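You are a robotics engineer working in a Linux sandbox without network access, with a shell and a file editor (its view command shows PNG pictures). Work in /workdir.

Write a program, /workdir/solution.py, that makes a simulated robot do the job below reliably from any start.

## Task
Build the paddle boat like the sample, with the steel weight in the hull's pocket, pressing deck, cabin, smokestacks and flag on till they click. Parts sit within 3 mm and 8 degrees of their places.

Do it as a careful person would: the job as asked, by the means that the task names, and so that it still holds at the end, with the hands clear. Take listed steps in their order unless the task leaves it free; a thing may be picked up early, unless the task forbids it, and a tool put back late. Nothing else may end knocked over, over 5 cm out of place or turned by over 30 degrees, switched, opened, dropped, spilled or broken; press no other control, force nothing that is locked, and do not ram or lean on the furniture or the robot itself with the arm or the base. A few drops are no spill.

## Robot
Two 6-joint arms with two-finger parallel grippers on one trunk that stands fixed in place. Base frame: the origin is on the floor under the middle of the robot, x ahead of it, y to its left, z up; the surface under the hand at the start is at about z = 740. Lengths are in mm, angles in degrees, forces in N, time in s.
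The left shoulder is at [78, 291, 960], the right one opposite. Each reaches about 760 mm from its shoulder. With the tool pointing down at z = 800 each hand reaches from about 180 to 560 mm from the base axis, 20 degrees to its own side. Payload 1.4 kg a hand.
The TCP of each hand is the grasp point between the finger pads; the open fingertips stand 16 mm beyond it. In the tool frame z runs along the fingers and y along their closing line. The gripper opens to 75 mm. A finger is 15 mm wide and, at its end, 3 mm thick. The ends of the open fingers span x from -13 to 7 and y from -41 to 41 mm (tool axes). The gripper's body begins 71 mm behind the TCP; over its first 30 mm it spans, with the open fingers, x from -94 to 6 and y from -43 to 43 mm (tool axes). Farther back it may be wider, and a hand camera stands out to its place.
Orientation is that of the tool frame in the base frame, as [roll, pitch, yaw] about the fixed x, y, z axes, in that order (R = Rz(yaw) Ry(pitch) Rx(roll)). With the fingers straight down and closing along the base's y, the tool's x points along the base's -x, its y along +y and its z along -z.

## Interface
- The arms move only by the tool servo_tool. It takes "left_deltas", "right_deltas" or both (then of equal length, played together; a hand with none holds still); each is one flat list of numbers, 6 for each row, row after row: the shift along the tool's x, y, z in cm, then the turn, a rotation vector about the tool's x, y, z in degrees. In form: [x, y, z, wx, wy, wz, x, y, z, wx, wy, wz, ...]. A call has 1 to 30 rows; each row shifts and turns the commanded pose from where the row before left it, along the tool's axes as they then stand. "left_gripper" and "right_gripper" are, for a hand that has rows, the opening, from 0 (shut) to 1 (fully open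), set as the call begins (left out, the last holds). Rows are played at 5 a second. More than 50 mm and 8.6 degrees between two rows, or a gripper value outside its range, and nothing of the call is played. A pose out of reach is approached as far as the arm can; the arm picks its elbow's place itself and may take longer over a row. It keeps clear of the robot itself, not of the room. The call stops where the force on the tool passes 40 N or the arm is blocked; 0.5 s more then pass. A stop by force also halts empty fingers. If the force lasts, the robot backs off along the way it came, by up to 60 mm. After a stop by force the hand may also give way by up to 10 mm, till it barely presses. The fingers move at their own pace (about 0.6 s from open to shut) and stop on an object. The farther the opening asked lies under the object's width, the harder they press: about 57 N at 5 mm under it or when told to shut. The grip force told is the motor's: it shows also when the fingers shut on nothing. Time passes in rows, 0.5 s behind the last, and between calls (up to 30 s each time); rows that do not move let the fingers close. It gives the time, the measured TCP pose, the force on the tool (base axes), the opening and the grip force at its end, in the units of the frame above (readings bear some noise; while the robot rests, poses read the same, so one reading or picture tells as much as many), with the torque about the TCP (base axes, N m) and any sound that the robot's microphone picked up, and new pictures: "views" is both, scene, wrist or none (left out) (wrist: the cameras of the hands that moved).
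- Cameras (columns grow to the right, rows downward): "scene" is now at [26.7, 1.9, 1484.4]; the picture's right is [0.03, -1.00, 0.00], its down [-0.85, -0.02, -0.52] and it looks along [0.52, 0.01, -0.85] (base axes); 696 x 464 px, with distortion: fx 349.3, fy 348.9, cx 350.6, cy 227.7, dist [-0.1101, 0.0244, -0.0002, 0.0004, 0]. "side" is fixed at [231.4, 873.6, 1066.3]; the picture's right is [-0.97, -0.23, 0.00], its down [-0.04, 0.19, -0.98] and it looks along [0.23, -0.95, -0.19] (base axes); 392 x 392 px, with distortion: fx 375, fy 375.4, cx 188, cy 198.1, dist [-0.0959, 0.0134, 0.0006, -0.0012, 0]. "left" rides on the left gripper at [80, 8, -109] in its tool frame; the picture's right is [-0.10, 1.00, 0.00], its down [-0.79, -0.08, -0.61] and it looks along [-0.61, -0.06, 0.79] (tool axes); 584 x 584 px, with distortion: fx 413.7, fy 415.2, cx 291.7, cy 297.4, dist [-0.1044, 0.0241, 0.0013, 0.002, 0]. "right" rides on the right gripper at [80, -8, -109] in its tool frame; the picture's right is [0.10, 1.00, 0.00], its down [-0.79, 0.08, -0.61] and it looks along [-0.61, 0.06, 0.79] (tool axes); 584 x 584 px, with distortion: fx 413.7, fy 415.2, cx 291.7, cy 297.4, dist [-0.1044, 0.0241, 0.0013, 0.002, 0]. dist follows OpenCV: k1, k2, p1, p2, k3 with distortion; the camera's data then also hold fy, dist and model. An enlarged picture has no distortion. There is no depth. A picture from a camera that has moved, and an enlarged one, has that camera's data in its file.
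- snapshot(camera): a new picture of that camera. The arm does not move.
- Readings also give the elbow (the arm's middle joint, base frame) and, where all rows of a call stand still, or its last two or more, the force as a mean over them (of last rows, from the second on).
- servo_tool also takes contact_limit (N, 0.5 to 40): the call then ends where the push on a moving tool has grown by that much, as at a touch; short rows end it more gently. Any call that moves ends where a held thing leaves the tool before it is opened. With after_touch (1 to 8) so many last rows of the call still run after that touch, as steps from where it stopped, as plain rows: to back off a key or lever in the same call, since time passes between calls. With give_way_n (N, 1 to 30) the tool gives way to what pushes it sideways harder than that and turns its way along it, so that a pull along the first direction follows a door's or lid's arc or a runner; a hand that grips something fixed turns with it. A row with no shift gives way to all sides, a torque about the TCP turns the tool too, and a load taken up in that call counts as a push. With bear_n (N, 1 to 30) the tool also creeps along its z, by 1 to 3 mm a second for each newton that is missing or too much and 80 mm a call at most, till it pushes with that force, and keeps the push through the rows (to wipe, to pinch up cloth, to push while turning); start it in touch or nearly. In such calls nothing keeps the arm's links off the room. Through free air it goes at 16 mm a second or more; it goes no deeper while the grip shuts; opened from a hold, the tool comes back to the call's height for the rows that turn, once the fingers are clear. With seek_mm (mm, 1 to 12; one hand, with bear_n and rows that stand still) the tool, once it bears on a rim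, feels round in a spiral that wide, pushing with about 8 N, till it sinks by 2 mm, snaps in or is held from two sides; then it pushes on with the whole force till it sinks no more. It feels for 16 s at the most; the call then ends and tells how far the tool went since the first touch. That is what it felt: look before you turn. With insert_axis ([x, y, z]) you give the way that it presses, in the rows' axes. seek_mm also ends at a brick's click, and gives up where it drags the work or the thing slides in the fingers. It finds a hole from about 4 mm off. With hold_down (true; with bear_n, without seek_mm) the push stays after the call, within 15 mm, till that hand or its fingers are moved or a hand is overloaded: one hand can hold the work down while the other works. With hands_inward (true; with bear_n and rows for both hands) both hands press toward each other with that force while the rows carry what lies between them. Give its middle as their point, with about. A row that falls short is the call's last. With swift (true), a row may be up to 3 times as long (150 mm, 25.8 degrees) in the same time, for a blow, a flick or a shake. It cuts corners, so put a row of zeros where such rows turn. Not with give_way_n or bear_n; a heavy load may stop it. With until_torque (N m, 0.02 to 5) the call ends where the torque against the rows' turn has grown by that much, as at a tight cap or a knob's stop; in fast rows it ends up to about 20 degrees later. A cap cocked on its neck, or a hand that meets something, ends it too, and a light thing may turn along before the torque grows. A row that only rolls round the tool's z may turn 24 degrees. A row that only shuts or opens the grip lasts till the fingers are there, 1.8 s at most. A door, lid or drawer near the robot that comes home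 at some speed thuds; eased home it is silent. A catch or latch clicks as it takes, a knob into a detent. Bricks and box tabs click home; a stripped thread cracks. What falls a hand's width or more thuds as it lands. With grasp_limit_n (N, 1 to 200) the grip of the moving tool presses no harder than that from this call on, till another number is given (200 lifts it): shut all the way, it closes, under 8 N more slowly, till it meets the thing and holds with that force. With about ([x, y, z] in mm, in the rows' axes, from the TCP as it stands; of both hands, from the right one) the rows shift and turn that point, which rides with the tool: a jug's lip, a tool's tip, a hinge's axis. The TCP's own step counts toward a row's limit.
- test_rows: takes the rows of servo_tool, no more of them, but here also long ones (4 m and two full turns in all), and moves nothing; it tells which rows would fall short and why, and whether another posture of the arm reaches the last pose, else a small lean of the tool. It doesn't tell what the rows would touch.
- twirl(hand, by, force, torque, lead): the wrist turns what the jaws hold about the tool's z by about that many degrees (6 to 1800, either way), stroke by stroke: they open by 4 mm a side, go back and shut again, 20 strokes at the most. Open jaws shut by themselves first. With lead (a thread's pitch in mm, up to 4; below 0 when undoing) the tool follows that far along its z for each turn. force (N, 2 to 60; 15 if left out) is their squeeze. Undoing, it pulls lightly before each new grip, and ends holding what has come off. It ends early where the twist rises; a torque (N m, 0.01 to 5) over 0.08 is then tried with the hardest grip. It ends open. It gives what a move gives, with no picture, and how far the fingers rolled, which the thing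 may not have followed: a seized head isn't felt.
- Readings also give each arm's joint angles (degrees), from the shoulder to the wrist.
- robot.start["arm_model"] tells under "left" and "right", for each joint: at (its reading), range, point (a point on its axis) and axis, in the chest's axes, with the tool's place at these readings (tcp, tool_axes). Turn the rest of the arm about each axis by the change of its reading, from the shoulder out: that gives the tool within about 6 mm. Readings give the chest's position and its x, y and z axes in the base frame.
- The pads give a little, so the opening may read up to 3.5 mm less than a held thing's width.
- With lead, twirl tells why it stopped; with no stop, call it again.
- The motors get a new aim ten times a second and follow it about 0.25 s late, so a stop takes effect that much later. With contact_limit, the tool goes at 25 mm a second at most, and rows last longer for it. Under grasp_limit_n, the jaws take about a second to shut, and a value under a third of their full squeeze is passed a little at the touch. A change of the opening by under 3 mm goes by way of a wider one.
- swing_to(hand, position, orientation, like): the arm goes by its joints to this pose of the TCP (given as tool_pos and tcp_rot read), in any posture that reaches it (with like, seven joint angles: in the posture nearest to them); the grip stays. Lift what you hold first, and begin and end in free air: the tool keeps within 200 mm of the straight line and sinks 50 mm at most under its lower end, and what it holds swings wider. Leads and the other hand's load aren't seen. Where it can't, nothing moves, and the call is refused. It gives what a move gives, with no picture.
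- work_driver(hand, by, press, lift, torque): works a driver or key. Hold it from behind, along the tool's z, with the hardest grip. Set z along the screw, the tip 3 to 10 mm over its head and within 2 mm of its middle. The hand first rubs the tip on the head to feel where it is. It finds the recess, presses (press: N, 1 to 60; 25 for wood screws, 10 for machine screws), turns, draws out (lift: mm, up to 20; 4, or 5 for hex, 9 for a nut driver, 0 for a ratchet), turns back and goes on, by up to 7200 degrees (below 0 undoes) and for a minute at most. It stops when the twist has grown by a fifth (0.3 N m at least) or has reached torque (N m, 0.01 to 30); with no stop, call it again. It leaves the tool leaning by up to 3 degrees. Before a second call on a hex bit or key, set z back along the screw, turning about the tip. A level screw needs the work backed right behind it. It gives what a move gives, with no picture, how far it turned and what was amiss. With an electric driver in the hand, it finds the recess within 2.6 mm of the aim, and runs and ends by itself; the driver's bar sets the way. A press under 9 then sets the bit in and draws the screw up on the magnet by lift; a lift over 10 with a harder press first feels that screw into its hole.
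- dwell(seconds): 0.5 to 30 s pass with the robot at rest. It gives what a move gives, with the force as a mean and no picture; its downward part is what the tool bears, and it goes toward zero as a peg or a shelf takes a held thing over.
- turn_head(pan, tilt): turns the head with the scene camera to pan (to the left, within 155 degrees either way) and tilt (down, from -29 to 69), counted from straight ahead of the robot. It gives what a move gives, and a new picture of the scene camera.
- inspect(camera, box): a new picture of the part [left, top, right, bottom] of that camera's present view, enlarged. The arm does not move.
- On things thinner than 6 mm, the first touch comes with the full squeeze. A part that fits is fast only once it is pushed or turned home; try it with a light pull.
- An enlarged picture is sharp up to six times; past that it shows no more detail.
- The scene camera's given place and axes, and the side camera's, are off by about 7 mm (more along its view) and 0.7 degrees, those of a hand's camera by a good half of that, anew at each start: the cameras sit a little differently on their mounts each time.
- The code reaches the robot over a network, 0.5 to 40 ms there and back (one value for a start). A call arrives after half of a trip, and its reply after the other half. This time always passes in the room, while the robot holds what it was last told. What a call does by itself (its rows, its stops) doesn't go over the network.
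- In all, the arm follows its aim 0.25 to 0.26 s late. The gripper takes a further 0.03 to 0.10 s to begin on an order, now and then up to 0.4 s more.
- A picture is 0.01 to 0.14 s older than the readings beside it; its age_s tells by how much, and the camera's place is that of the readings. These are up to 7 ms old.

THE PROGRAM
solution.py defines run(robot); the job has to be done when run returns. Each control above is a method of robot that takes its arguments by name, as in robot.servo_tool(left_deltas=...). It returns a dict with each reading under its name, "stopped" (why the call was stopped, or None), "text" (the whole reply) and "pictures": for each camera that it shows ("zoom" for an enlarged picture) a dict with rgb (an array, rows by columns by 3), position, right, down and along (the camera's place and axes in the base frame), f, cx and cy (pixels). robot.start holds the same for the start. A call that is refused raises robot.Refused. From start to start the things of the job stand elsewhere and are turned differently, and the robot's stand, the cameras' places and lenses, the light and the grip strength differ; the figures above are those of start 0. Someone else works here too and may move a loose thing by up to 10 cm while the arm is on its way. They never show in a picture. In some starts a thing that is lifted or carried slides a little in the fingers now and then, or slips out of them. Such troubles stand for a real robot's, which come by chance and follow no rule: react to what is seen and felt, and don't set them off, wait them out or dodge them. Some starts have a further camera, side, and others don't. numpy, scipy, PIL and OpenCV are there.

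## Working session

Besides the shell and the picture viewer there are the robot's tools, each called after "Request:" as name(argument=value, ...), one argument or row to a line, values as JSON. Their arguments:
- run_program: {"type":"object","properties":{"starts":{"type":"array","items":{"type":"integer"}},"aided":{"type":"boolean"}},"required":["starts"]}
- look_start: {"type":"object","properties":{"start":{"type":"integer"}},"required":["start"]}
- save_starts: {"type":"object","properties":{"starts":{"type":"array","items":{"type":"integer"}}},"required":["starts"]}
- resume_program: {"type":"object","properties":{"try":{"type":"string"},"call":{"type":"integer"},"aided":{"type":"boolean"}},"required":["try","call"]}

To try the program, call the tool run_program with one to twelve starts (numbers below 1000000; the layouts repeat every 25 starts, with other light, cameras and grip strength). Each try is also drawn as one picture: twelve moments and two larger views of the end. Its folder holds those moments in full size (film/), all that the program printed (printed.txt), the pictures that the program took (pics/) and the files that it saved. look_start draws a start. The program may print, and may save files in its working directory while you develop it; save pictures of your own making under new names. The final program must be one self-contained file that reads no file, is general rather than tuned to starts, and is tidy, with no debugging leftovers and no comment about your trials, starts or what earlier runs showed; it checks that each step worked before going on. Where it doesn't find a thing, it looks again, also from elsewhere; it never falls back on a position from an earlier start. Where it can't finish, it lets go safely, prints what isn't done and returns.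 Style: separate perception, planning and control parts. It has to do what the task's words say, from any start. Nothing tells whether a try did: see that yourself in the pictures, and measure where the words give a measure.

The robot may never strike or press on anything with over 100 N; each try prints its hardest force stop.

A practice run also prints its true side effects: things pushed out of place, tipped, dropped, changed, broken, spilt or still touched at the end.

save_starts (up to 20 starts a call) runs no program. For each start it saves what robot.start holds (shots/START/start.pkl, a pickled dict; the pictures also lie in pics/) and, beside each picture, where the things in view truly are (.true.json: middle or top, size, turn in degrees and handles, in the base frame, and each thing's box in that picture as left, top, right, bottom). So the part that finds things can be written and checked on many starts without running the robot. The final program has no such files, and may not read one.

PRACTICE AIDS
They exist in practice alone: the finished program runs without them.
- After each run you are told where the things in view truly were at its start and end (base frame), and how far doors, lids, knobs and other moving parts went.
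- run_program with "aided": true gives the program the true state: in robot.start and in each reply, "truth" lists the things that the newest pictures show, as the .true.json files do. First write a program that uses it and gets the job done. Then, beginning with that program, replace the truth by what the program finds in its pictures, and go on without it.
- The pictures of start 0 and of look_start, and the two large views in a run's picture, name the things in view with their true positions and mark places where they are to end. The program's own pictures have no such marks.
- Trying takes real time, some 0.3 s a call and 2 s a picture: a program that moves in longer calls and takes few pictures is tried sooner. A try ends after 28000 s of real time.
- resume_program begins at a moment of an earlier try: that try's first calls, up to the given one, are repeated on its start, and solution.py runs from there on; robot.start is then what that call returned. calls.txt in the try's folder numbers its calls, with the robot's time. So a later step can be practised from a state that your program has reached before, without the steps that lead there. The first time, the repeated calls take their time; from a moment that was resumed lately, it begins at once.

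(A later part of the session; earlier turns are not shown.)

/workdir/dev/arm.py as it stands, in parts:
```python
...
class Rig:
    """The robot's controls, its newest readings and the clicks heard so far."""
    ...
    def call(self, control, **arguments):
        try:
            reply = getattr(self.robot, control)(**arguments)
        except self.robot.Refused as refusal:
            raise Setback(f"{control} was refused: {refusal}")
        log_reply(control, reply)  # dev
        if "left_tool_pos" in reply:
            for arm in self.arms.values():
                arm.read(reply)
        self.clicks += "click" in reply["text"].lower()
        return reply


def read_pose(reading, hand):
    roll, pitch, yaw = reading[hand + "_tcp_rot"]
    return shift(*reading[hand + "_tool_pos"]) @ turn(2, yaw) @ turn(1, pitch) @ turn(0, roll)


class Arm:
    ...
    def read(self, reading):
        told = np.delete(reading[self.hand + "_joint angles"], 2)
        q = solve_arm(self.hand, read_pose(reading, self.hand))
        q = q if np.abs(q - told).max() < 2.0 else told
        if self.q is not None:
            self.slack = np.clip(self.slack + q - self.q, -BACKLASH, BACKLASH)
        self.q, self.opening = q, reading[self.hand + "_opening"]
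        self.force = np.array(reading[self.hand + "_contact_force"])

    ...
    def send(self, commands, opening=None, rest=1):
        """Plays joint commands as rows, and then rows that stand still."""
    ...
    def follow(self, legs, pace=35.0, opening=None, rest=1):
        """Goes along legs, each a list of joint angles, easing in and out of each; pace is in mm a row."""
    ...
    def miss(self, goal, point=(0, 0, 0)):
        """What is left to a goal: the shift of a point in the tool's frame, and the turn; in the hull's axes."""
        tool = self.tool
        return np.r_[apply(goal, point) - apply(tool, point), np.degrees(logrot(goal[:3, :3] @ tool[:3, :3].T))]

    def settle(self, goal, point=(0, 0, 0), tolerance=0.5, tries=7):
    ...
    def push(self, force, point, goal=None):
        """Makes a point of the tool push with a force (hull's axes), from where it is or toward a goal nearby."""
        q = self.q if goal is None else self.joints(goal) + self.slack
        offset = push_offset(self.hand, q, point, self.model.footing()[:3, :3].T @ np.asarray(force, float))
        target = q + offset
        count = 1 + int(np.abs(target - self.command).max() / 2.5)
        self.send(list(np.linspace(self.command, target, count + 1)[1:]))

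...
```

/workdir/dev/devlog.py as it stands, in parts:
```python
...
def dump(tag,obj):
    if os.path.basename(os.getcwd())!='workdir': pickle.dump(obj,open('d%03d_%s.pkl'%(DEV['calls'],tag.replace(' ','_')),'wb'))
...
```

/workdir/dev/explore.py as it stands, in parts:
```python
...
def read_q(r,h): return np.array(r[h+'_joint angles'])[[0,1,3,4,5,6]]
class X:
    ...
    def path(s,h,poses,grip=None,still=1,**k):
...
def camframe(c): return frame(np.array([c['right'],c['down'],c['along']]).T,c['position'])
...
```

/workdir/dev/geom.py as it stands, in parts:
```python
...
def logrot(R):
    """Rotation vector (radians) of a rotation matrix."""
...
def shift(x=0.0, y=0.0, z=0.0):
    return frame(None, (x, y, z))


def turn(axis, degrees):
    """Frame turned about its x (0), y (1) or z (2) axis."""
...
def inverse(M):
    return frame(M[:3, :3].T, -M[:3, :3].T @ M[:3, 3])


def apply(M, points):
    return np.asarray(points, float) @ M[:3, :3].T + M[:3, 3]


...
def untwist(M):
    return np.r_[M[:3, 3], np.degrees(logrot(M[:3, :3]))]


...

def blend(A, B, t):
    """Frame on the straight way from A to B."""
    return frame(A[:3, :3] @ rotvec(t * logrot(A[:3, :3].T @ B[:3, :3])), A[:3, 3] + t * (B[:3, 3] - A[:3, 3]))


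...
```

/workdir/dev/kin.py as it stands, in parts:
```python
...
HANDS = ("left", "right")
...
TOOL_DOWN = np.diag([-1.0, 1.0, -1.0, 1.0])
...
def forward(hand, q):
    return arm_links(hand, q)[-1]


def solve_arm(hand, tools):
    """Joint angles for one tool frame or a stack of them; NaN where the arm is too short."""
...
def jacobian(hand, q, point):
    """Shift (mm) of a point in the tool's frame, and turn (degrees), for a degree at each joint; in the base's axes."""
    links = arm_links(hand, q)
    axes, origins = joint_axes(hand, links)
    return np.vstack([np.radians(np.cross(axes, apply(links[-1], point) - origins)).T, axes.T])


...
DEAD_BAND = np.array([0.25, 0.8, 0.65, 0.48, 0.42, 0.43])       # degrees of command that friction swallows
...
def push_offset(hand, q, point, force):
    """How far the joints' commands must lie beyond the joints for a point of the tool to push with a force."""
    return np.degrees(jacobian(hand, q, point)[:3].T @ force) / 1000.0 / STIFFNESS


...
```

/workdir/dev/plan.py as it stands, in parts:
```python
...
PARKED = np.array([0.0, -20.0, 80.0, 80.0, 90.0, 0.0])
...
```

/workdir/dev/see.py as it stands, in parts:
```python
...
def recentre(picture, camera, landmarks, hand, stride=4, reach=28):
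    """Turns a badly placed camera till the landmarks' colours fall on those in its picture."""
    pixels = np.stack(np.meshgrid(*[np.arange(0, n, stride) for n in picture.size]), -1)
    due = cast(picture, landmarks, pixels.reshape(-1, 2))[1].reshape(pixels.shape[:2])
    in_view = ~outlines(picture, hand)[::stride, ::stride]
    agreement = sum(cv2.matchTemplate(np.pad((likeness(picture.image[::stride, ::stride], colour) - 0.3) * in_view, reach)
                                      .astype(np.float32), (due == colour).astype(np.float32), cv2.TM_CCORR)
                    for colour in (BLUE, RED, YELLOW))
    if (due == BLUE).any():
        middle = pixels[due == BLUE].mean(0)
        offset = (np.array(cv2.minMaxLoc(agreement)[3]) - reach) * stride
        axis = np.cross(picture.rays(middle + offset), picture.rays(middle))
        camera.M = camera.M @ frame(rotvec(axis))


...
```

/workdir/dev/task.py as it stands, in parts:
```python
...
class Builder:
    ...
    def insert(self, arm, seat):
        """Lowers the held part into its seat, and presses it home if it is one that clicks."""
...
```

```bash
cd /workdir && python - <<'EOF'
import pickle,numpy as np
np.set_printoptions(precision=2,suppress=True,linewidth=200,floatmode='fixed',sign=' ')
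for s,sl in((0,slice(0,62)),(33,slice(62,93))):
  D=pickle.load(open(f'runs/011_start{s}/D.pkl','rb'));last=None
  for h,t,c,q in D[sl]:
    print(h[0],'%-6s'%t,'lag',c-q,'moved',(q-last) if last is not None and t!='go' else '');last=q
EOF
```

```text
l go     lag [ 0.04  1.28 -1.07  0.16 -0.05  0.13] moved 
l pre    lag [ 0.11  0.39 -0.02  0.02 -0.14 -0.19] moved [ 0.04  0.09  0.41 -0.31 -0.12 -0.06]
l step   lag [ 0.16  0.55 -0.06 -0.01 -0.24 -0.31] moved [ 0.02 -0.06  0.13 -0.07  0.00  0.02]
l step   lag [ 0.15  0.60  0.14 -0.15 -0.34 -0.38] moved [ 0.07  0.05 -0.09  0.04 -0.00 -0.03]
l step   lag [ 0.19  0.54  0.34 -0.38 -0.32 -0.50] moved [ 0.02  0.16 -0.10  0.13 -0.12  0.02]
l step   lag [ 0.23  0.60  0.19 -0.19 -0.32 -0.22] moved [ 0.02  0.04  0.25 -0.30 -0.10 -0.38]
l step   lag [ 0.16  0.70  0.30 -0.20 -0.43 -0.35] moved [ 0.13 -0.00 -0.01 -0.08  0.01  0.03]
l step   lag [ 0.19  0.56  0.42 -0.37 -0.40 -0.38] moved [ 0.03  0.24 -0.02  0.07 -0.12 -0.07]
l step   lag [ 0.17  0.57  0.57 -0.53 -0.40 -0.06] moved [ 0.08  0.09 -0.05  0.06 -0.11 -0.42]
l step   lag [ 0.09  0.56  0.70 -0.55 -0.60 -0.20] moved [ 0.14  0.11 -0.03 -0.07  0.10  0.04]
l step   lag [ 0.09  0.68  0.16 -0.14 -0.69 -0.36] moved [ 0.06 -0.02  0.64 -0.52 -0.01  0.06]
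l step   lag [ 0.21  0.78  0.17 -0.21 -0.18 -0.30] moved [-0.07  0.01  0.09 -0.03 -0.61 -0.17]
l dwell  lag [ 0.21  0.79  0.11 -0.15 -0.18 -0.30] moved [ 0.01 -0.01  0.07 -0.05 -0.00  0.01]
l pre    lag [-0.07 -0.41 -0.35  0.06  0.06  0.04] moved [-0.08 -0.07 -0.04  0.22  0.19  0.22]
l step   lag [-0.12 -0.61 -0.18 -0.01  0.15  0.11] moved [-0.07  0.00 -0.37  0.27  0.11  0.13]
l step   lag [-0.18 -0.82 -0.01 -0.07  0.25  0.27] moved [-0.06  0.01 -0.37  0.26  0.11  0.04]
l step   lag [-0.23 -0.87 -0.07 -0.08  0.34  0.53] moved [-0.07 -0.15 -0.15  0.21  0.11 -0.07]
l step   lag [-0.31 -0.97  0.10 -0.16  0.13  0.28] moved [-0.05 -0.09 -0.37  0.28  0.41  0.45]
l step   lag [-0.29 -1.12  0.02 -0.13  0.33  0.51] moved [-0.13 -0.05 -0.12  0.17 -0.00 -0.03]
l step   lag [-0.34 -1.19 -0.09  0.03  0.21  0.39] moved [-0.08 -0.13 -0.09  0.04  0.32  0.32]
l step   lag [-0.35 -1.08 -0.11  0.01  0.08  0.30] moved [-0.10 -0.31 -0.18  0.22  0.33  0.30]
l step   lag [-0.23 -1.05 -0.20  0.17  0.25  0.34] moved [-0.24 -0.23 -0.11  0.04  0.03  0.16]
l step   lag [-0.24 -1.00 -0.38  0.38  0.12  0.15] moved [-0.11 -0.24 -0.02 -0.01  0.33  0.39]
l step   lag [-0.26 -1.25  0.12  0.12  0.30  0.45] moved [-0.10  0.04 -0.70  0.46  0.02 -0.10]
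l dwell  lag [-0.24 -1.30  0.28  0.01  0.30  0.38] moved [-0.02  0.06 -0.17  0.11  0.00  0.08]
l ramp2  lag [ 0.13  0.66  0.86 -0.49 -0.38 -0.36] moved [ 2.64  1.04  2.42 -2.50 -2.32 -2.26]
l ramp2  lag [-0.21 -1.02 -0.83  0.64  0.32  0.50] moved [-2.66 -1.32 -1.31  1.87  2.29  2.13]
l ramp5  lag [ 0.10  0.59  0.57 -0.33 -0.37 -0.39] moved [ 2.69  1.38  1.60 -2.03 -2.31 -2.10]
l ramp5  lag [-0.24 -1.10 -0.30  0.37  0.10  0.47] moved [-2.66 -1.31 -2.13  2.30  2.52  2.13]
l ramp10 lag [-0.03  0.66  0.66 -0.49 -0.47 -0.52] moved [ 2.79  1.24  2.04 -2.14 -2.42 -2.01]
l ramp10 lag [-0.32 -1.35  0.14 -0.03  0.12  0.29] moved [-2.70 -0.99 -2.49  2.54  2.41  2.19]
l go     lag [-0.35 -1.06  0.87 -0.84 -0.65 -0.54] moved 
l pre    lag [-0.19 -0.41  0.11 -0.04 -0.04  0.20] moved [ 0.04 -0.07 -0.50  0.33  0.29  0.05]
l step   lag [-0.22 -0.54  0.53 -0.32  0.09  0.32] moved [-0.03  0.04 -0.52  0.38 -0.03 -0.02]
l step   lag [-0.27 -0.64  0.46 -0.25  0.09  0.42] moved [-0.01 -0.01 -0.03  0.03  0.09 -0.01]
l step   lag [-0.28 -0.63  0.15  0.05  0.18  0.48] moved [-0.05 -0.11  0.20 -0.20  0.01  0.05]
l step   lag [-0.16 -0.77  0.16  0.09  0.30  0.32] moved [-0.18  0.04 -0.10  0.06 -0.02  0.26]
l step   lag [-0.13 -0.85  0.10  0.11  0.39  0.41] moved [-0.09 -0.03 -0.04  0.07  0.01  0.01]
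l step   lag [-0.21 -0.97  0.12  0.08 -0.04  0.33] moved [ 0.02  0.03 -0.12  0.13  0.54  0.18]
l step   lag [-0.26 -1.07  0.07  0.14  0.06  0.44] moved [-0.02  0.00 -0.05  0.05 -0.01 -0.01]
l step   lag [-0.20 -1.09 -0.05  0.17  0.18  0.56] moved [-0.12 -0.08  0.02  0.06 -0.01 -0.02]
l step   lag [-0.27 -1.20 -0.10  0.24  0.14  0.32] moved [ 0.01  0.00 -0.05  0.04  0.13  0.34]
l step   lag [-0.24 -1.31 -0.08  0.23  0.29  0.49] moved [-0.08  0.01 -0.12  0.11 -0.05 -0.07]
l dwell  lag [-0.23 -1.25 -0.10  0.30  0.25  0.41] moved [-0.02 -0.06  0.02 -0.07  0.04  0.08]
l pre    lag [-0.04  0.44  0.17  0.26 -0.15 -0.19] moved [ 0.19  0.04  0.22 -0.55 -0.10 -0.07]
l step   lag [-0.04  0.51  0.55 -0.08 -0.38 -0.40] moved [ 0.13  0.13 -0.17  0.14  0.03  0.01]
l step   lag [ 0.04  0.68  0.71 -0.22 -0.41 -0.22] moved [ 0.04  0.03  0.04 -0.05 -0.17 -0.38]
l step   lag [ 0.14  0.79  0.29 -0.18 -0.16 -0.23] moved [ 0.02  0.08  0.62 -0.24 -0.45 -0.19]
l step   lag [ 0.22  0.65  0.36 -0.21 -0.30 -0.11] moved [ 0.04  0.34  0.13 -0.17 -0.06 -0.32]
l step   lag [ 0.15  0.76  0.53 -0.19 -0.54 -0.39] moved [ 0.19  0.09  0.02 -0.22  0.04  0.08]
l step   lag [ 0.22  0.76  0.54 -0.27 -0.34 -0.53] moved [ 0.06  0.19  0.19 -0.13 -0.39 -0.06]
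l step   lag [ 0.15  0.55  0.74 -0.47 -0.48 -0.52] moved [ 0.19  0.41  0.00  0.00 -0.06 -0.21]
l step   lag [ 0.14  0.63  0.87 -0.41 -0.35 -0.25] moved [ 0.13  0.12  0.08 -0.26 -0.33 -0.47]
l step   lag [ 0.08  0.62  0.54 -0.29 -0.54 -0.31] moved [ 0.18  0.21  0.53 -0.33 -0.01 -0.14]
l step   lag [ 0.18  0.57  0.70 -0.46 -0.33 -0.42] moved [ 0.02  0.25  0.04 -0.03 -0.41 -0.09]
l dwell  lag [ 0.15  0.52  0.79 -0.59 -0.36 -0.43] moved [ 0.03  0.06 -0.09  0.13  0.03  0.01]
l ramp2  lag [-0.25 -1.05 -0.52  0.20  0.21  0.49] moved [-2.60 -1.43 -1.69  2.21  2.43  2.08]
l ramp2  lag [ 0.10  0.97  0.71 -0.24 -0.43 -0.47] moved [ 2.66  0.98  1.77 -2.55 -2.36 -2.04]
l ramp5  lag [-0.34 -0.81 -1.03  0.76  0.29  0.39] moved [-2.56 -1.22 -1.26  1.99  2.28  2.14]
l ramp5  lag [-0.01  1.11  0.32 -0.58 -0.62 -0.41] moved [ 2.67  1.08  1.65 -1.66 -2.09 -2.20]
l ramp10 lag [-0.28 -1.22  0.02  0.04  0.17  0.53] moved [-2.73 -0.67 -2.70  2.39  2.21  2.05]
l ramp10 lag [ 0.20  0.72  0.68 -0.39 -0.24 -0.34] moved [ 2.53  1.06  2.35 -2.57 -2.59 -2.13]
r go     lag [ 0.28  0.72 -0.58  0.14 -0.25  0.07] moved 
r pre    lag [ 0.25  0.33  0.38  0.05  0.28  0.36] moved [-0.10  0.15  0.01  0.24 -0.03 -0.10]
r step   lag [ 0.25  0.36  0.55  0.04  0.29  0.40] moved [ 0.06  0.06 -0.07  0.12  0.09  0.06]
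r step   lag [ 0.27  0.45  0.54  0.26  0.29  0.46] moved [ 0.04  0.02  0.11 -0.12  0.10  0.04]
r step   lag [ 0.37  0.54 -0.24  0.33  0.37  0.30] moved [-0.04  0.00  0.88  0.02  0.02  0.26]
r step   lag [ 0.36  0.55 -0.00  0.39  0.47  0.33] moved [ 0.06  0.09 -0.13  0.04 -0.00  0.06]
r step   lag [ 0.38  0.67  0.04  0.11  0.41  0.39] moved [ 0.04 -0.02  0.06  0.37  0.16  0.04]
r step   lag [ 0.37  0.70  0.02  0.30  0.52  0.42] moved [ 0.07  0.06  0.12 -0.08 -0.01  0.07]
r step   lag [ 0.30  0.58  0.21  0.03  0.56  0.49] moved [ 0.13  0.23 -0.09  0.37  0.05  0.03]
r step   lag [ 0.31  0.74  0.05  0.22  0.57  0.54] moved [ 0.04 -0.06  0.27 -0.10  0.09  0.04]
r step   lag [ 0.37  0.76  0.20  0.26  0.68  0.64] moved [ 0.01  0.08 -0.05  0.07 -0.01  0.01]
r step   lag [ 0.27  0.45  0.23  0.09  0.36  0.38] moved [ 0.16  0.41  0.07  0.27  0.42  0.35]
r dwell  lag [ 0.25  0.42  0.25  0.09  0.37  0.36] moved [ 0.02  0.03 -0.02 -0.00 -0.00  0.02]
r pre    lag [ 0.09 -0.47 -0.08 -0.39 -0.07 -0.21] moved [-0.24 -0.01 -0.31  0.10 -0.18 -0.04]
r step   lag [ 0.03 -0.63 -0.33 -0.27 -0.21 -0.16] moved [-0.06 -0.04  0.05 -0.32 -0.06 -0.25]
r step   lag [-0.10 -0.79 -0.49 -0.25 -0.44 -0.37] moved [ 0.01 -0.04 -0.05 -0.22  0.03  0.01]
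r step   lag [-0.13 -0.91 -0.61 -0.28 -0.27 -0.49] moved [-0.09 -0.08 -0.08 -0.17 -0.37 -0.08]
r step   lag [-0.18 -0.62 -0.73 -0.03 -0.37 -0.22] moved [-0.07 -0.49 -0.08 -0.44 -0.10 -0.47]
r step   lag [-0.12 -0.79 -0.87 -0.20 -0.28 -0.24] moved [-0.18 -0.03 -0.06 -0.03 -0.29 -0.18]
r step   lag [-0.23 -0.89 -0.76 -0.20 -0.43 -0.53] moved [-0.01 -0.10 -0.30 -0.20 -0.05  0.09]
r step   lag [-0.26 -0.78 -0.85 -0.11 -0.47 -0.13] moved [-0.10 -0.31 -0.12 -0.29 -0.15 -0.60]
r step   lag [-0.31 -0.87 -0.09 -0.27 -0.45 -0.36] moved [-0.07 -0.11 -0.96 -0.04 -0.22  0.03]
r step   lag [-0.40 -1.12 -0.03 -0.47 -0.56 -0.53] moved [-0.03  0.05 -0.26 -0.00 -0.09 -0.03]
r step   lag [-0.25 -1.14 -0.17 -0.59 -0.37 -0.46] moved [-0.27 -0.18 -0.06 -0.08 -0.39 -0.27]
r dwell  lag [-0.23 -1.10 -0.12 -0.57 -0.38 -0.44] moved [-0.02 -0.03 -0.05 -0.02  0.01 -0.02]
r ramp2  lag [ 0.32  0.92  0.44  0.55  0.45  0.61] moved [ 2.46  0.98  2.44  1.87  2.17  1.95]
r ramp2  lag [-0.03 -0.96 -0.42 -0.43 -0.36 -0.04] moved [-2.65 -1.12 -2.14 -2.02 -2.19 -2.35]
r ramp5  lag [ 0.39  0.59  0.62  0.41  0.58  0.58] moved [ 2.58  1.45  1.96  2.17  2.06  2.38]
r ramp5  lag [-0.14 -0.86 -0.75 -0.29 -0.27 -0.35] moved [-2.48 -1.55 -1.63 -2.31 -2.15 -2.07]
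r ramp10 lag [ 0.24  0.75  0.16  0.40  0.51  0.44] moved [ 2.62  1.39  2.09  2.31  2.22  2.22]
r ramp10 lag [-0.20 -0.90 -0.45 -0.36 -0.38 -0.21] moved [-2.56 -1.36 -2.39 -2.24 -2.11 -2.35]
```

```bash
cd /workdir && python - <<'EOF'
exec(open('/workdir/dev/tools0.py').read())
log=pickle.load(open('runs/006_start8/log.pkl','rb'))
E=[];P=[];last=None;C=[]
for n,k,r in log:
    if 'left_tool_pos' in r:
        last=r
        for h in HANDS:
            if h+'_deltas' in k:
                q=read_q(r,h);E.append(q-solve_arm(h,read_pose(r,h)));P.append(untwist(inverse(forward(h,q))@read_pose(r,h)))
    elif n=='inspect' and k['camera']=='left':
        C.append(inverse(read_pose(last,'left'))@camframe(r['pictures']['zoom']))
E=np.array(E);P=np.array(P);print(E.mean(0),E.std(0),np.median(abs(E),0));print(P.mean(0),P.std(0))
U=np.array([untwist(inverse(C[0])@c) for c in C]);print(U.std(0))
print([ (r['right_tool_pos'],r['right_tcp_rot'],r['right_joint angles']) for n,k,r in log[2:20] if 'left_tool_pos' in r])
EOF
```

```text
[ 0.    0.    0.01 -0.01  0.    0.  ] [0.03 0.04 0.07 0.07 0.05 0.05] [0.02 0.03 0.04 0.04 0.03 0.03]
[-0.03 -0.   -0.02 -0.    0.   -0.  ] [0.26 0.25 0.22 0.05 0.05 0.05]
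[0.25 0.19 0.2  0.04 0.04 0.03]
[([233.5, -300.0, 1024.1], [-179.8, 9.8, 179.8], [0.2, -19.7, 0.0, 109.7, 80.2, 90.2, 0.3]), ([233.5, -300.0, 1024.1], [-179.8, 9.7, 179.8], [0.2, -19.7, 0.0, 109.7, 80.2, 90.3, 0.3]), ([233.4, -300.1, 1024.0], [-179.8, 9.7, 179.8], [0.1, -19.7, 0.0, 109.7, 80.2, 90.3, 0.3]), ([233.3, -300.1, 1023.9], [-179.8, 9.7, 179.8], [0.1, -19.7, 0.0, 109.8, 80.2, 90.2, 0.3]), ([233.3, -300.1, 1023.8], [-179.8, 9.7, 179.8], [0.1, -19.7, 0.0, 109.8, 80.2, 90.2, 0.3]), ([233.3, -300.1, 1023.8], [-179.8, 9.7, 179.8], [0.1, -19.7, 0.0, 109.8, 80.2, 90.2, 0.3]), ([233.2, -300.2, 1023.7], [-179.8, 9.7, 179.8], [0.1, -19.7, 0.0, 109.8, 80.2, 90.2, 0.3]), ([233.1, -300.2, 1023.7], [-179.8, 9.7, 179.8], [0.1, -19.7, 0.0, 109.8, 80.2, 90.2, 0.3]), ([233.1, -300.2, 1023.6], [-179.8, 9.7, 179.8], [0.1, -19.7, 0.0, 109.8, 80.2, 90.2, 0.3]), ([233.1, -300.2, 1023.6], [-179.8, 9.7, 179.8], [0.1, -19.7, 0.0, 109.8, 80.2, 90.2, 0.3])]
```

```bash
cd /workdir && python - <<'EOF'
s=open('dev/arm.py').read()
s=s.replace('''        told = np.delete(reading[self.hand + "_joint angles"], 2)
        q = solve_arm(self.hand, read_pose(reading, self.hand))
        q = q if np.abs(q - told).max() < 2.0 else told
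''','''        q = np.delete(reading[self.hand + "_joint angles"], 2)
        told, tool = read_pose(reading, self.hand), forward(self.hand, q)
        weights = np.array([0.16] * 3 + [0.85] * 3)    # the joints' noise over the pose's
        J = jacobian(self.hand, q, (0, 0, 0)) * weights[:, None]
        q = q + np.linalg.solve(J.T @ J + np.eye(6), J.T @ (offset(tool, told) * weights))
''')
s=s.replace('''        tool = self.tool
        return np.r_[apply(goal, point) - apply(tool, point), np.degrees(logrot(goal[:3, :3] @ tool[:3, :3].T))]
''','''        return offset(self.tool, goal, point)
''')
s=s.replace("        offset = push_offset(","        beyond = push_offset(").replace("target = q + offset","target = q + beyond")
s=s.replace('''self.clicks += "click" in reply["text"].lower()''','''self.clicks += any(sound in reply["text"].lower() for sound in ("snap", "click"))''')
open('dev/arm.py','w').write(s)
s=open('dev/geom.py').read()
s=s.replace('''def blend(''','''def offset(A, B, point=(0, 0, 0)):
    """The shift of a point that rides with a frame from A to B, and the turn; in the outer axes."""
    return np.r_[apply(B, point) - apply(A, point), np.degrees(logrot(B[:3, :3] @ A[:3, :3].T))]


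def blend(''')
open('dev/geom.py','w').write(s)
s=open('dev/see.py').read()
s=s.replace("        offset = (np.array(cv2.minMaxLoc","        slide = (np.array(cv2.minMaxLoc").replace("middle + offset","middle + slide")
open('dev/see.py','w').write(s)
EOF
cat > solution.py <<'EOF'
import sys;sys.path.insert(0,'/workdir/dev')
from task import *
def run(robot):
    rig=Rig(robot); D=[]; rng=np.random.default_rng(0)
    for h in HANDS: rig.arms[h].follow([[PARKED]])
    for h,P in zip(HANDS,(shift(430,130,860)@turn(2,-20)@TOOL_DOWN, shift(560,-100,860)@turn(2,30)@turn(1,-35)@turn(0,8)@TOOL_DOWN)):
        a=rig.arms[h]
        q0=solve_arm(h,P); a.follow([[q0]])
        for rows,up,ext in ((1,8,1),(2,8,1),(3,12,1),(2,14,1),(2,8,0)):
            back=solve_arm(h,shift(z=up)@P)-q0; d=np.where(back>=0,1,-1)
            if ext: back=d*np.maximum(abs(back),[.5,.8,1,.9,.9,.9])
            else: d=d*(abs(back)>.1)
            lag=-d*DEAD_BAND
            for k in range(6):
                top=q0+back+d*DEAD_BAND*2+lag; end=q0+lag
                a.send([(a.command+top)/2,top,top]+list(np.linspace(top,end,rows+1)[1:]))
                D.append((h,'r%d u%d e%d'%(rows,up,ext),a.command-a.q,offset(P,forward(h,a.q))))
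                lag=lag+(q0-a.q)*(1 if k==0 else .6)
            if rows==2 and ext:
                c=a.command.copy(); q=a.q.copy(); c[[0,2,3,4,5]]=q[[0,2,3,4,5]]+.3*(c-q)[[0,2,3,4,5]]
                for k in range(3):
                    c[1]+=.3; a.send([c.copy()]); D.append((h,'j2 only',a.q-q,offset(P,forward(h,a.q))))
        a.follow([[PARKED]])
    pickle.dump(D,open('D.pkl','wb'))
EOF
```

```text
(no output)
```

Request:
run_program(
  starts=[33],
)

```text
start 33: the program ran to its end; ended at 135 s after 78 calls; force stops 0; side effects: none; picture: runs/012_start33/film.png
truly, at the start (base frame, mm): steel weight middle [460.0, 27.0, 757.0], turned -175.0 degrees; paddle wheel axle middle [421.0, 378.0, 770.0], turned -69.0 degrees; orange life ring middle [610.0, 56.0, 757.0], turned 174.0 degrees; white deck middle [457.0, 247.0, 764.0], turned -116.0 degrees; yellow cabin middle [598.0, 153.0, 768.0], turned 80.0 degrees; red smokestack middle [510.0, -206.0, 765.0], turned -130.0 degrees; red smokestack middle [473.0, -52.0, 765.0], turned -45.0 degrees; green flag middle [432.0, -281.0, 775.0], turned -167.0 degrees; blue hull middle [525.0, 56.0, 766.0], turned -90.0 degrees; boat work board middle [518.0, 50.0, 750.0], turned -90.0 degrees; red pennant middle [420.0, 495.0, 782.0], turned -90.0 degrees; yellow hopper middle [490.0, 498.0, 773.0], turned -90.0 degrees; sample boat middle [595.0, -193.0, 793.0], turned -90.0 degrees; red pennant middle [420.0, 558.0, 782.0], turned -90.0 degrees
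truly, at the end (base frame, mm): steel weight middle [460.0, 27.0, 757.0], turned -175.0 degrees; paddle wheel axle middle [421.0, 378.0, 770.0], turned -69.0 degrees; orange life ring middle [610.0, 56.0, 757.0], turned 174.0 degrees; white deck middle [457.0, 247.0, 764.0], turned -116.0 degrees; yellow cabin middle [598.0, 153.0, 768.0], turned 80.0 degrees; red smokestack middle [510.0, -206.0, 765.0], turned -130.0 degrees; red smokestack middle [473.0, -52.0, 765.0], turned -45.0 degrees; green flag middle [432.0, -281.0, 775.0], turned -167.0 degrees
```

```bash
cd /workdir && python - <<'EOF'
import pickle,numpy as np
np.set_printoptions(precision=2,suppress=True,linewidth=200,floatmode='fixed',sign=' ')
for h,t,c,q in pickle.load(open(f'runs/012_start33/D.pkl','rb')): print(h[0],'%-10s'%t,c,q)
EOF
```

```text
l r1 u8 e1   [-0.24  0.92  0.19 -0.04 -0.42 -0.42] [-0.28  0.18 -1.19 -0.04 -0.08 -0.01]
l r1 u8 e1   [-0.23  1.01  0.53 -0.19 -0.12 -0.50] [ 0.83 -1.31  2.00 -0.39 -0.15  0.09]
l r1 u8 e1   [-0.28  0.98  0.34  0.03 -0.16 -0.43] [ 0.14 -0.65 -0.29 -0.12 -0.06 -0.08]
l r1 u8 e1   [-0.36  0.54  0.88 -0.47 -0.38 -0.23] [ 0.05  0.01 -0.77  0.31  0.24 -0.31]
l r1 u8 e1   [-0.32  0.41  1.23 -0.83 -0.19 -0.30] [-0.07 -0.31  0.34  0.01  0.30 -0.01]
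l r1 u8 e1   [-0.38  0.82  0.27 -0.25 -0.23 -0.52] [-1.79  0.19 -0.95  0.03  0.08  0.16]
l r2 u8 e1   [-0.20  1.06  0.37 -0.33 -0.23 -0.29] [-0.34  0.07  0.68 -0.22 -0.04 -0.09]
l r2 u8 e1   [-0.27  0.88  0.55 -0.35 -0.34 -0.17] [ 0.40 -0.31 -0.59  0.10 -0.02 -0.20]
l r2 u8 e1   [-0.31  1.05  0.33 -0.19 -0.30 -0.29] [-0.14 -0.54  0.02 -0.04 -0.10  0.00]
l r2 u8 e1   [-0.27  0.89  0.74 -0.58 -0.39 -0.25] [ 0.33  0.29  0.71  0.13  0.05 -0.00]
l r2 u8 e1   [-0.26  0.82  0.74 -0.49 -0.45 -0.43] [ 0.41  0.10 -0.31  0.10 -0.02  0.20]
l r2 u8 e1   [-0.33  0.87  0.36 -0.48 -0.45 -0.63] [-1.74  0.21 -1.14  0.17  0.29  0.21]
l j2 only    [ 0.04  0.13  0.14  0.03  0.08  0.02] [-2.73  0.59 -2.48  0.37  0.53  0.19]
l j2 only    [ 0.07  0.61  0.22 -0.17  0.08  0.03] [-3.25  0.54 -6.15  0.51  0.86  0.17]
l j2 only    [ 0.02  0.80  0.21 -0.17 -0.04  0.01] [-3.53  0.70 -7.41  0.49  1.07  0.20]
l r3 u12 e1  [-0.25  0.81  0.50 -0.33 -0.31 -0.32] [-0.22 -0.18 -0.57 -0.10  0.04 -0.11]
l r3 u12 e1  [-0.25  0.79  0.55 -0.66 -0.20 -0.21] [-1.13  0.26  0.34  0.01  0.31 -0.11]
l r3 u12 e1  [-0.31  1.18  0.18 -0.26 -0.41 -0.46] [-0.02 -0.06  1.12  0.03 -0.34  0.16]
l r3 u12 e1  [-0.33  0.80  0.57 -0.49 -0.34 -0.19] [ 0.22 -0.30 -0.62  0.04  0.10 -0.24]
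l r3 u12 e1  [-0.31  1.06  0.19 -0.31 -0.44 -0.55] [-0.47  0.29  0.00  0.08 -0.06  0.29]
l r3 u12 e1  [-0.29  0.86  0.35 -0.39 -0.60 -0.32] [ 0.26  0.77 -0.69  0.22  0.01 -0.10]
l r2 u14 e1  [-0.23  1.17 -0.13 -0.04 -0.32 -0.51] [-1.42  0.39 -0.60 -0.10  0.01  0.10]
l r2 u14 e1  [-0.40  1.25  0.20 -0.42 -0.42 -0.58] [-0.19 -0.92  2.02  0.08 -0.07 -0.09]
l r2 u14 e1  [-0.43  1.02  0.11 -0.12 -0.37 -0.64] [ 0.11 -0.93 -1.30 -0.00  0.01 -0.01]
l r2 u14 e1  [-0.19  1.07  0.12 -0.14 -0.37 -0.30] [ 0.88  1.42 -0.19 -0.02 -0.02 -0.11]
l r2 u14 e1  [-0.26  1.06  0.63 -0.42 -0.28 -0.40] [ 1.29 -0.77  1.93 -0.18 -0.18 -0.00]
l r2 u14 e1  [-0.26  0.73  1.16 -0.83 -0.32 -0.36] [ 0.89 -0.36  0.73  0.05  0.11 -0.06]
l j2 only    [-0.03  0.36 -0.02  0.02  0.03  0.03] [ 0.44  0.12 -1.63  0.22  0.43  0.00]
l j2 only    [ 0.02  0.64 -0.03  0.01  0.12  0.01] [ 0.05  0.20 -3.45  0.40  0.62 -0.07]
l j2 only    [ 0.01  0.64  0.17 -0.30  0.08  0.01] [ 0.26  0.10 -4.46  0.33  0.55 -0.06]
l r2 u8 e0   [-0.06  0.72  0.42 -0.20 -0.11  0.03] [-0.20 -0.04 -1.58  0.11 -0.01 -0.09]
l r2 u8 e0   [-0.06  0.80  0.57 -0.63  0.01  0.04] [-0.92  0.07  1.45 -0.02  0.22 -0.01]
l r2 u8 e0   [-0.03  0.80  0.28 -0.29  0.06  0.06] [-0.39  0.10 -0.78 -0.08  0.07  0.00]
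l r2 u8 e0   [-0.20  0.58  0.61 -0.60  0.02  0.08] [-0.66 -0.92 -0.39  0.09  0.20 -0.19]
l r2 u8 e0   [-0.08  0.57  0.38 -0.51  0.11  0.11] [-0.70  0.52 -1.06  0.01  0.25  0.02]
l r2 u8 e0   [-0.10  0.80  0.08 -0.05  0.07  0.11] [ 0.43 -0.13 -0.32 -0.12 -0.27 -0.01]
r r1 u8 e1   [-0.43  0.98  0.26 -0.15 -0.49 -0.40] [-0.87  1.22 -0.10 -0.03 -0.15  0.16]
r r1 u8 e1   [-0.51  1.17  0.20  0.10 -0.36 -0.35] [ 0.51  1.32  1.78  0.20 -0.35  0.20]
r r1 u8 e1   [-0.37  1.00  0.68  0.06 -0.48 -0.32] [ 2.73 -0.40  1.88  0.06 -0.44 -0.11]
r r1 u8 e1   [-0.36  0.94  0.46 -0.49 -0.62 -0.48] [-2.00 -1.52 -2.05 -0.29  0.64 -0.25]
r r1 u8 e1   [-0.50  1.21  0.52 -0.52 -0.35 -0.37] [-0.92  1.41  2.05  0.15 -0.00  0.28]
r r1 u8 e1   [-0.37  1.22  0.21  0.21 -0.68 -0.45] [ 1.67 -1.00  0.16 -0.03 -0.47 -0.27]
r r2 u8 e1   [-0.42  0.98  0.56 -0.44 -0.69 -0.40] [-0.22  0.77  1.07 -0.18 -0.21  0.05]
r r2 u8 e1   [-0.40  1.08 -0.02 -0.30 -0.65 -0.34] [-2.08 -0.78 -2.26 -0.10  0.31  0.05]
r r2 u8 e1   [-0.39  1.05  0.85 -0.51 -0.60 -0.23] [ 2.54  0.75  3.55  0.14 -0.50  0.13]
r r2 u8 e1   [-0.42  1.06  0.04  0.11 -0.58 -0.50] [-0.86  0.24 -2.16  0.14  0.09 -0.13]
r r2 u8 e1   [-0.42  0.89  0.82 -0.36 -0.78 -0.36] [ 1.71  0.06  1.25 -0.13 -0.20 -0.05]
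r r2 u8 e1   [-0.32  0.74  0.52 -0.22 -0.37 -0.53] [-0.73 -0.02 -2.13  0.25  0.38 -0.02]
r j2 only    [ 0.04  0.15  0.05 -0.02  0.03  0.01] [-1.28  0.16 -3.75  0.18  0.55 -0.00]
r j2 only    [ 0.08  0.29  0.09 -0.00  0.11  0.01] [-1.82  0.16 -5.30  0.06  0.72 -0.01]
r j2 only    [ 0.09  0.78  0.07 -0.03  0.10 -0.01] [-2.51 -0.01 -9.54 -0.08  1.13  0.02]
r r3 u12 e1  [-0.40  0.84  0.39 -0.44 -0.62 -0.28] [-1.23  0.33 -1.20 -0.28  0.05  0.16]
r r3 u12 e1  [-0.29  0.83  0.63 -0.59 -0.49 -0.12] [ 0.89 -0.53  1.12  0.06 -0.11  0.09]
r r3 u12 e1  [-0.25  0.94  0.88 -0.78 -0.40 -0.32] [ 0.92  0.06  2.66  0.24 -0.09 -0.11]
r r3 u12 e1  [-0.29  0.70  0.89 -0.71 -0.45 -0.42] [ 0.19  0.23 -0.95  0.05  0.14 -0.12]
r r3 u12 e1  [-0.29  0.78  0.48 -0.74 -0.61 -0.13] [-1.62 -1.10 -2.22 -0.35  0.24  0.11]
r r3 u12 e1  [-0.34  0.59  0.97 -0.77 -0.54 -0.27] [ 0.99  0.89  0.26  0.06 -0.09  0.01]
r r2 u14 e1  [-0.34  0.61  0.80 -0.40 -0.70 -0.59] [ 0.62  0.41 -0.89 -0.15 -0.04 -0.19]
r r2 u14 e1  [-0.39  0.62  0.55 -0.74 -0.49 -0.35] [-2.76  0.02 -1.82 -0.11  0.51  0.35]
r r2 u14 e1  [-0.44  0.99  1.15 -0.68 -0.61 -0.41] [ 2.59  1.37  6.26  0.21 -0.80  0.07]
r r2 u14 e1  [-0.34  1.23 -0.03 -0.10 -0.46 -0.37] [-1.98 -0.99 -1.24  0.07  0.05  0.05]
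r r2 u14 e1  [-0.27  1.49  0.10 -0.19 -0.29 -0.34] [ 0.02 -0.35  2.55  0.25 -0.24  0.06]
r r2 u14 e1  [-0.21  0.48  1.38 -0.86 -0.32 -0.13] [ 2.30 -0.20 -1.80 -0.15  0.20  0.12]
r j2 only    [ 0.02  0.12  0.01  0.01  0.02  0.06] [ 1.94 -0.12 -2.99 -0.18  0.36  0.08]
r j2 only    [ 0.10  0.51  0.01  0.02  0.03  0.07] [ 0.94  0.29 -6.51 -0.31  0.74  0.15]
r j2 only    [ 0.11  0.63  0.02 -0.09  0.03  0.07] [ 1.09  0.41 -7.46 -0.31  0.75  0.16]
r r2 u8 e0   [ 0.04  0.09  0.78 -0.43  0.01  0.16] [-0.20 -0.52 -5.62 -0.23  0.44  0.10]
r r2 u8 e0   [-0.08  0.19  0.92 -0.57 -0.07  0.12] [-0.01  0.93  1.52 -0.01 -0.10  0.04]
r r2 u8 e0   [ 0.04  0.47  0.51 -0.16 -0.08  0.12] [ 0.40 -0.69  1.39  0.07 -0.31 -0.11]
r r2 u8 e0   [-0.02  0.88  0.31 -0.33 -0.11  0.12] [-0.89 -0.12  2.78  0.02 -0.17 -0.01]
r r2 u8 e0   [-0.00  1.06  0.17 -0.19 -0.16  0.08] [-0.15 -0.25  2.13  0.04 -0.23 -0.07]
r r2 u8 e0   [-0.03  1.22  0.35 -0.55 -0.21  0.05] [-0.33 -0.02  2.71 -0.02 -0.07 -0.05]
```

```bash
cd /workdir && cat > solution.py <<'EOF'
import sys;sys.path.insert(0,'/workdir/dev')
from task import *
def run(robot):
    rig=Rig(robot); D=[]; rng=np.random.default_rng(0)
    for h in HANDS: rig.arms[h].follow([[PARKED]])
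    h='right';P=shift(560,-100,860)@turn(2,30)@turn(1,-35)@turn(0,8)@TOOL_DOWN
    a=rig.arms[h]
    def rec(tag):
        q1=a.q.copy();r=rig.call('dwell',seconds=4)
        J=jacobian(h,a.q,(0,0,0)); tau=np.degrees(J[:3].T@r[h+'_contact_force'])/1000+J[3:].T@r[h+'_torque']
        D.append((tag,a.command-a.q,-tau/STIFFNESS,a.q-q0,a.q-q1))
    q0=solve_arm(h,P); a.follow([[q0]]); rec('go')
    back=solve_arm(h,shift(z=12)@P)-q0; d=np.where(back>=0,1,-1)
    back=d*np.maximum(abs(back),[.5,.8,1,.9,.9,.9]);lag=-d*DEAD_BAND
    for k in range(8):
        top=q0+back+d*DEAD_BAND*2+lag; end=q0+lag
        a.send([(a.command+top)/2,top,top]+list(np.linspace(top,end,3)[1:])); rec('stroke')
    for k in range(8):
        a.send([a.command]); rec('zero')
    a.send([a.q.copy()]); rec('centre')
    for k in range(8):
        a.send([a.command]*(1+4*(k>3))); rec('zero')
    a.follow([[PARKED]])
    pickle.dump(D,open('D.pkl','wb'))
EOF
```

```text
(no output)
```

Request:
run_program(
  starts=[33],
)

```text
start 33: the program ran to its end; ended at 164 s after 55 calls; force stops 0; side effects: none; picture: runs/013_start33/film.png
truly, at the start (base frame, mm): steel weight middle [460.0, 27.0, 757.0], turned -175.0 degrees; paddle wheel axle middle [421.0, 378.0, 770.0], turned -69.0 degrees; orange life ring middle [610.0, 56.0, 757.0], turned 174.0 degrees; white deck middle [457.0, 247.0, 764.0], turned -116.0 degrees; yellow cabin middle [598.0, 153.0, 768.0], turned 80.0 degrees; red smokestack middle [510.0, -206.0, 765.0], turned -130.0 degrees; red smokestack middle [473.0, -52.0, 765.0], turned -45.0 degrees; green flag middle [432.0, -281.0, 775.0], turned -167.0 degrees; blue hull middle [525.0, 56.0, 766.0], turned -90.0 degrees; boat work board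 middle [518.0, 50.0, 750.0], turned -90.0 degrees; red pennant middle [420.0, 495.0, 782.0], turned -90.0 degrees; yellow hopper middle [490.0, 498.0, 773.0], turned -90.0 degrees; sample boat middle [595.0, -193.0, 793.0], turned -90.0 degrees; red pennant middle [420.0, 558.0, 782.0], turned -90.0 degrees
truly, at the end (base frame, mm): steel weight middle [460.0, 27.0, 757.0], turned -175.0 degrees; paddle wheel axle middle [421.0, 378.0, 770.0], turned -69.0 degrees; orange life ring middle [610.0, 56.0, 757.0], turned 174.0 degrees; white deck middle [457.0, 247.0, 764.0], turned -116.0 degrees; yellow cabin middle [598.0, 153.0, 768.0], turned 80.0 degrees; red smokestack middle [510.0, -206.0, 765.0], turned -130.0 degrees; red smokestack middle [473.0, -52.0, 765.0], turned -45.0 degrees; green flag middle [432.0, -281.0, 775.0], turned -167.0 degrees
```

```bash
cd /workdir && python - <<'EOF'
import pickle,numpy as np
np.set_printoptions(precision=2,suppress=True,linewidth=200,floatmode='fixed',sign=' ')
for t,a,b,c,d in pickle.load(open(f'runs/013_start33/D.pkl','rb')): print('%-7s'%t,a,b,c,abs(d).max().round(2))
EOF
```

```text
go      [ 0.25  0.55 -0.16 -0.79 -0.56 -0.42] [-0.08 -0.41 -1.20 -7.55  0.21 -0.77] [ 0.15  0.29 -0.61  0.28  0.07 -0.04] 0.1
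stroke  [-0.33  0.76  0.56 -0.34 -0.40 -0.39] [ 0.04  0.76  0.42  0.45  0.18 -0.18] [ 0.08  0.04  0.09 -0.14 -0.02 -0.04] 0.03
stroke  [-0.27  0.98  0.65 -0.56 -0.47 -0.07] [-0.04  0.91  0.57  0.93  0.28 -0.47] [ 0.02 -0.18 -0.00  0.08  0.05 -0.36] 0.06
stroke  [-0.32  0.79  0.79 -0.43 -0.59 -0.46] [ 0.07  0.95  0.56  0.82  0.21 -0.32] [ 0.07  0.01 -0.14 -0.05  0.17  0.03] 0.09
stroke  [-0.26  0.53  0.91 -0.61 -0.49 -0.36] [ 0.08  0.82  0.63  1.73 -0.11 -0.33] [ 0.01  0.27 -0.26  0.13  0.07 -0.07] 0.16
stroke  [-0.21  0.51  0.59 -0.33 -0.33 -0.47] [-0.13  0.35  0.51  2.38  0.28 -0.04] [-0.04  0.29  0.06 -0.15 -0.09  0.04] 0.07
stroke  [-0.08  0.82  0.49 -0.63 -0.37 -0.08] [-0.51  0.49  0.24 -0.04  1.22 -0.59] [-0.17 -0.02  0.16  0.15 -0.05 -0.35] 0.12
stroke  [-0.31  0.80  0.99 -1.02 -0.51 -0.38] [-0.41  0.58  0.16 -0.88  1.15 -0.50] [ 0.06  0.00 -0.34  0.54  0.09 -0.05] 0.04
stroke  [-0.26  0.78  0.05 -0.06 -0.27 -0.39] [-0.15  0.55  0.53  1.80  0.42 -0.45] [ 0.01  0.02  0.60 -0.42 -0.15 -0.04] 0.23
zero    [-0.23  0.78 -0.04 -0.06 -0.30 -0.41] [-0.17  0.44  0.37  1.03  0.40 -0.26] [-0.02  0.02  0.69 -0.42 -0.12 -0.02] 0.02
zero    [-0.17  0.71 -0.02 -0.04 -0.28 -0.39] [-0.01  0.36  0.18 -0.00  0.09 -0.26] [-0.08  0.09  0.67 -0.44 -0.14 -0.04] 0.06
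zero    [-0.17  0.71 -0.11 -0.04 -0.29 -0.39] [-0.02  0.51  0.36  0.87  0.24 -0.24] [-0.08  0.09  0.76 -0.44 -0.13 -0.04] 0.09
zero    [-0.15  0.69 -0.13 -0.04 -0.25 -0.38] [ 0.09  0.37  0.21  0.21 -0.18 -0.17] [-0.10  0.11  0.78 -0.44 -0.17 -0.05] 0.04
zero    [-0.15  0.68 -0.14 -0.04 -0.25 -0.38] [-0.09  0.27  0.16  0.18  0.14 -0.31] [-0.10  0.12  0.79 -0.44 -0.17 -0.05] 0.01
zero    [-0.13  0.65 -0.19 -0.03 -0.27 -0.40] [-0.07  0.22  0.01 -0.72  0.31 -0.49] [-0.12  0.15  0.84 -0.45 -0.15 -0.03] 0.05
zero    [-0.10  0.62 -0.20 -0.02 -0.21 -0.38] [ 0.12  0.24  0.10 -0.18 -0.37 -0.25] [-0.15  0.18  0.85 -0.46 -0.21 -0.05] 0.06
zero    [-0.06  0.61 -0.21 -0.02 -0.20 -0.37] [-0.31  0.25  0.02 -0.73  0.78 -0.57] [-0.19  0.19  0.86 -0.46 -0.22 -0.06] 0.03
centre  [-0.09  0.02  0.01 -0.01 -0.06  0.00] [ 0.23  0.26  0.14  0.22 -0.38 -0.02] [-0.10  0.18  0.85 -0.46 -0.16 -0.06] 0.0
zero    [-0.08  0.02  0.01 -0.00 -0.08 -0.03] [-0.02 -0.18 -0.18 -0.75  0.11 -0.09] [-0.11  0.18  0.85 -0.46 -0.15 -0.03] 0.03
zero    [-0.07  0.02  0.01 -0.01 -0.08 -0.03] [-0.06  0.40  0.24  0.46  0.40 -0.15] [-0.12  0.18  0.85 -0.46 -0.15 -0.03] 0.01
zero    [-0.07  0.02  0.01 -0.01 -0.08 -0.03] [-0.21 -0.01 -0.02 -0.12  0.47 -0.13] [-0.12  0.18  0.85 -0.46 -0.15 -0.03] 0.0
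zero    [-0.07  0.02  0.01 -0.01 -0.08 -0.03] [ 0.07  0.16  0.20  0.96 -0.24  0.26] [-0.12  0.18  0.85 -0.46 -0.15 -0.03] 0.0
zero    [-0.07  0.02  0.01 -0.01 -0.08 -0.03] [ 0.15  0.28  0.13  0.08 -0.24  0.10] [-0.12  0.18  0.85 -0.46 -0.15 -0.03] 0.0
zero    [-0.07  0.02  0.01 -0.01 -0.08 -0.03] [-0.01 -0.12  0.00  0.35 -0.05  0.11] [-0.12  0.18  0.85 -0.46 -0.15 -0.03] 0.0
zero    [-0.07  0.02  0.01 -0.01 -0.08 -0.02] [-0.24  0.05  0.11  0.70  0.61 -0.23] [-0.12  0.17  0.86 -0.46 -0.15 -0.04] 0.01
zero    [-0.07  0.02  0.01 -0.00 -0.08 -0.02] [ 0.01  0.11  0.07  0.17  0.04 -0.13] [-0.13  0.18  0.85 -0.46 -0.15 -0.04] 0.0
```

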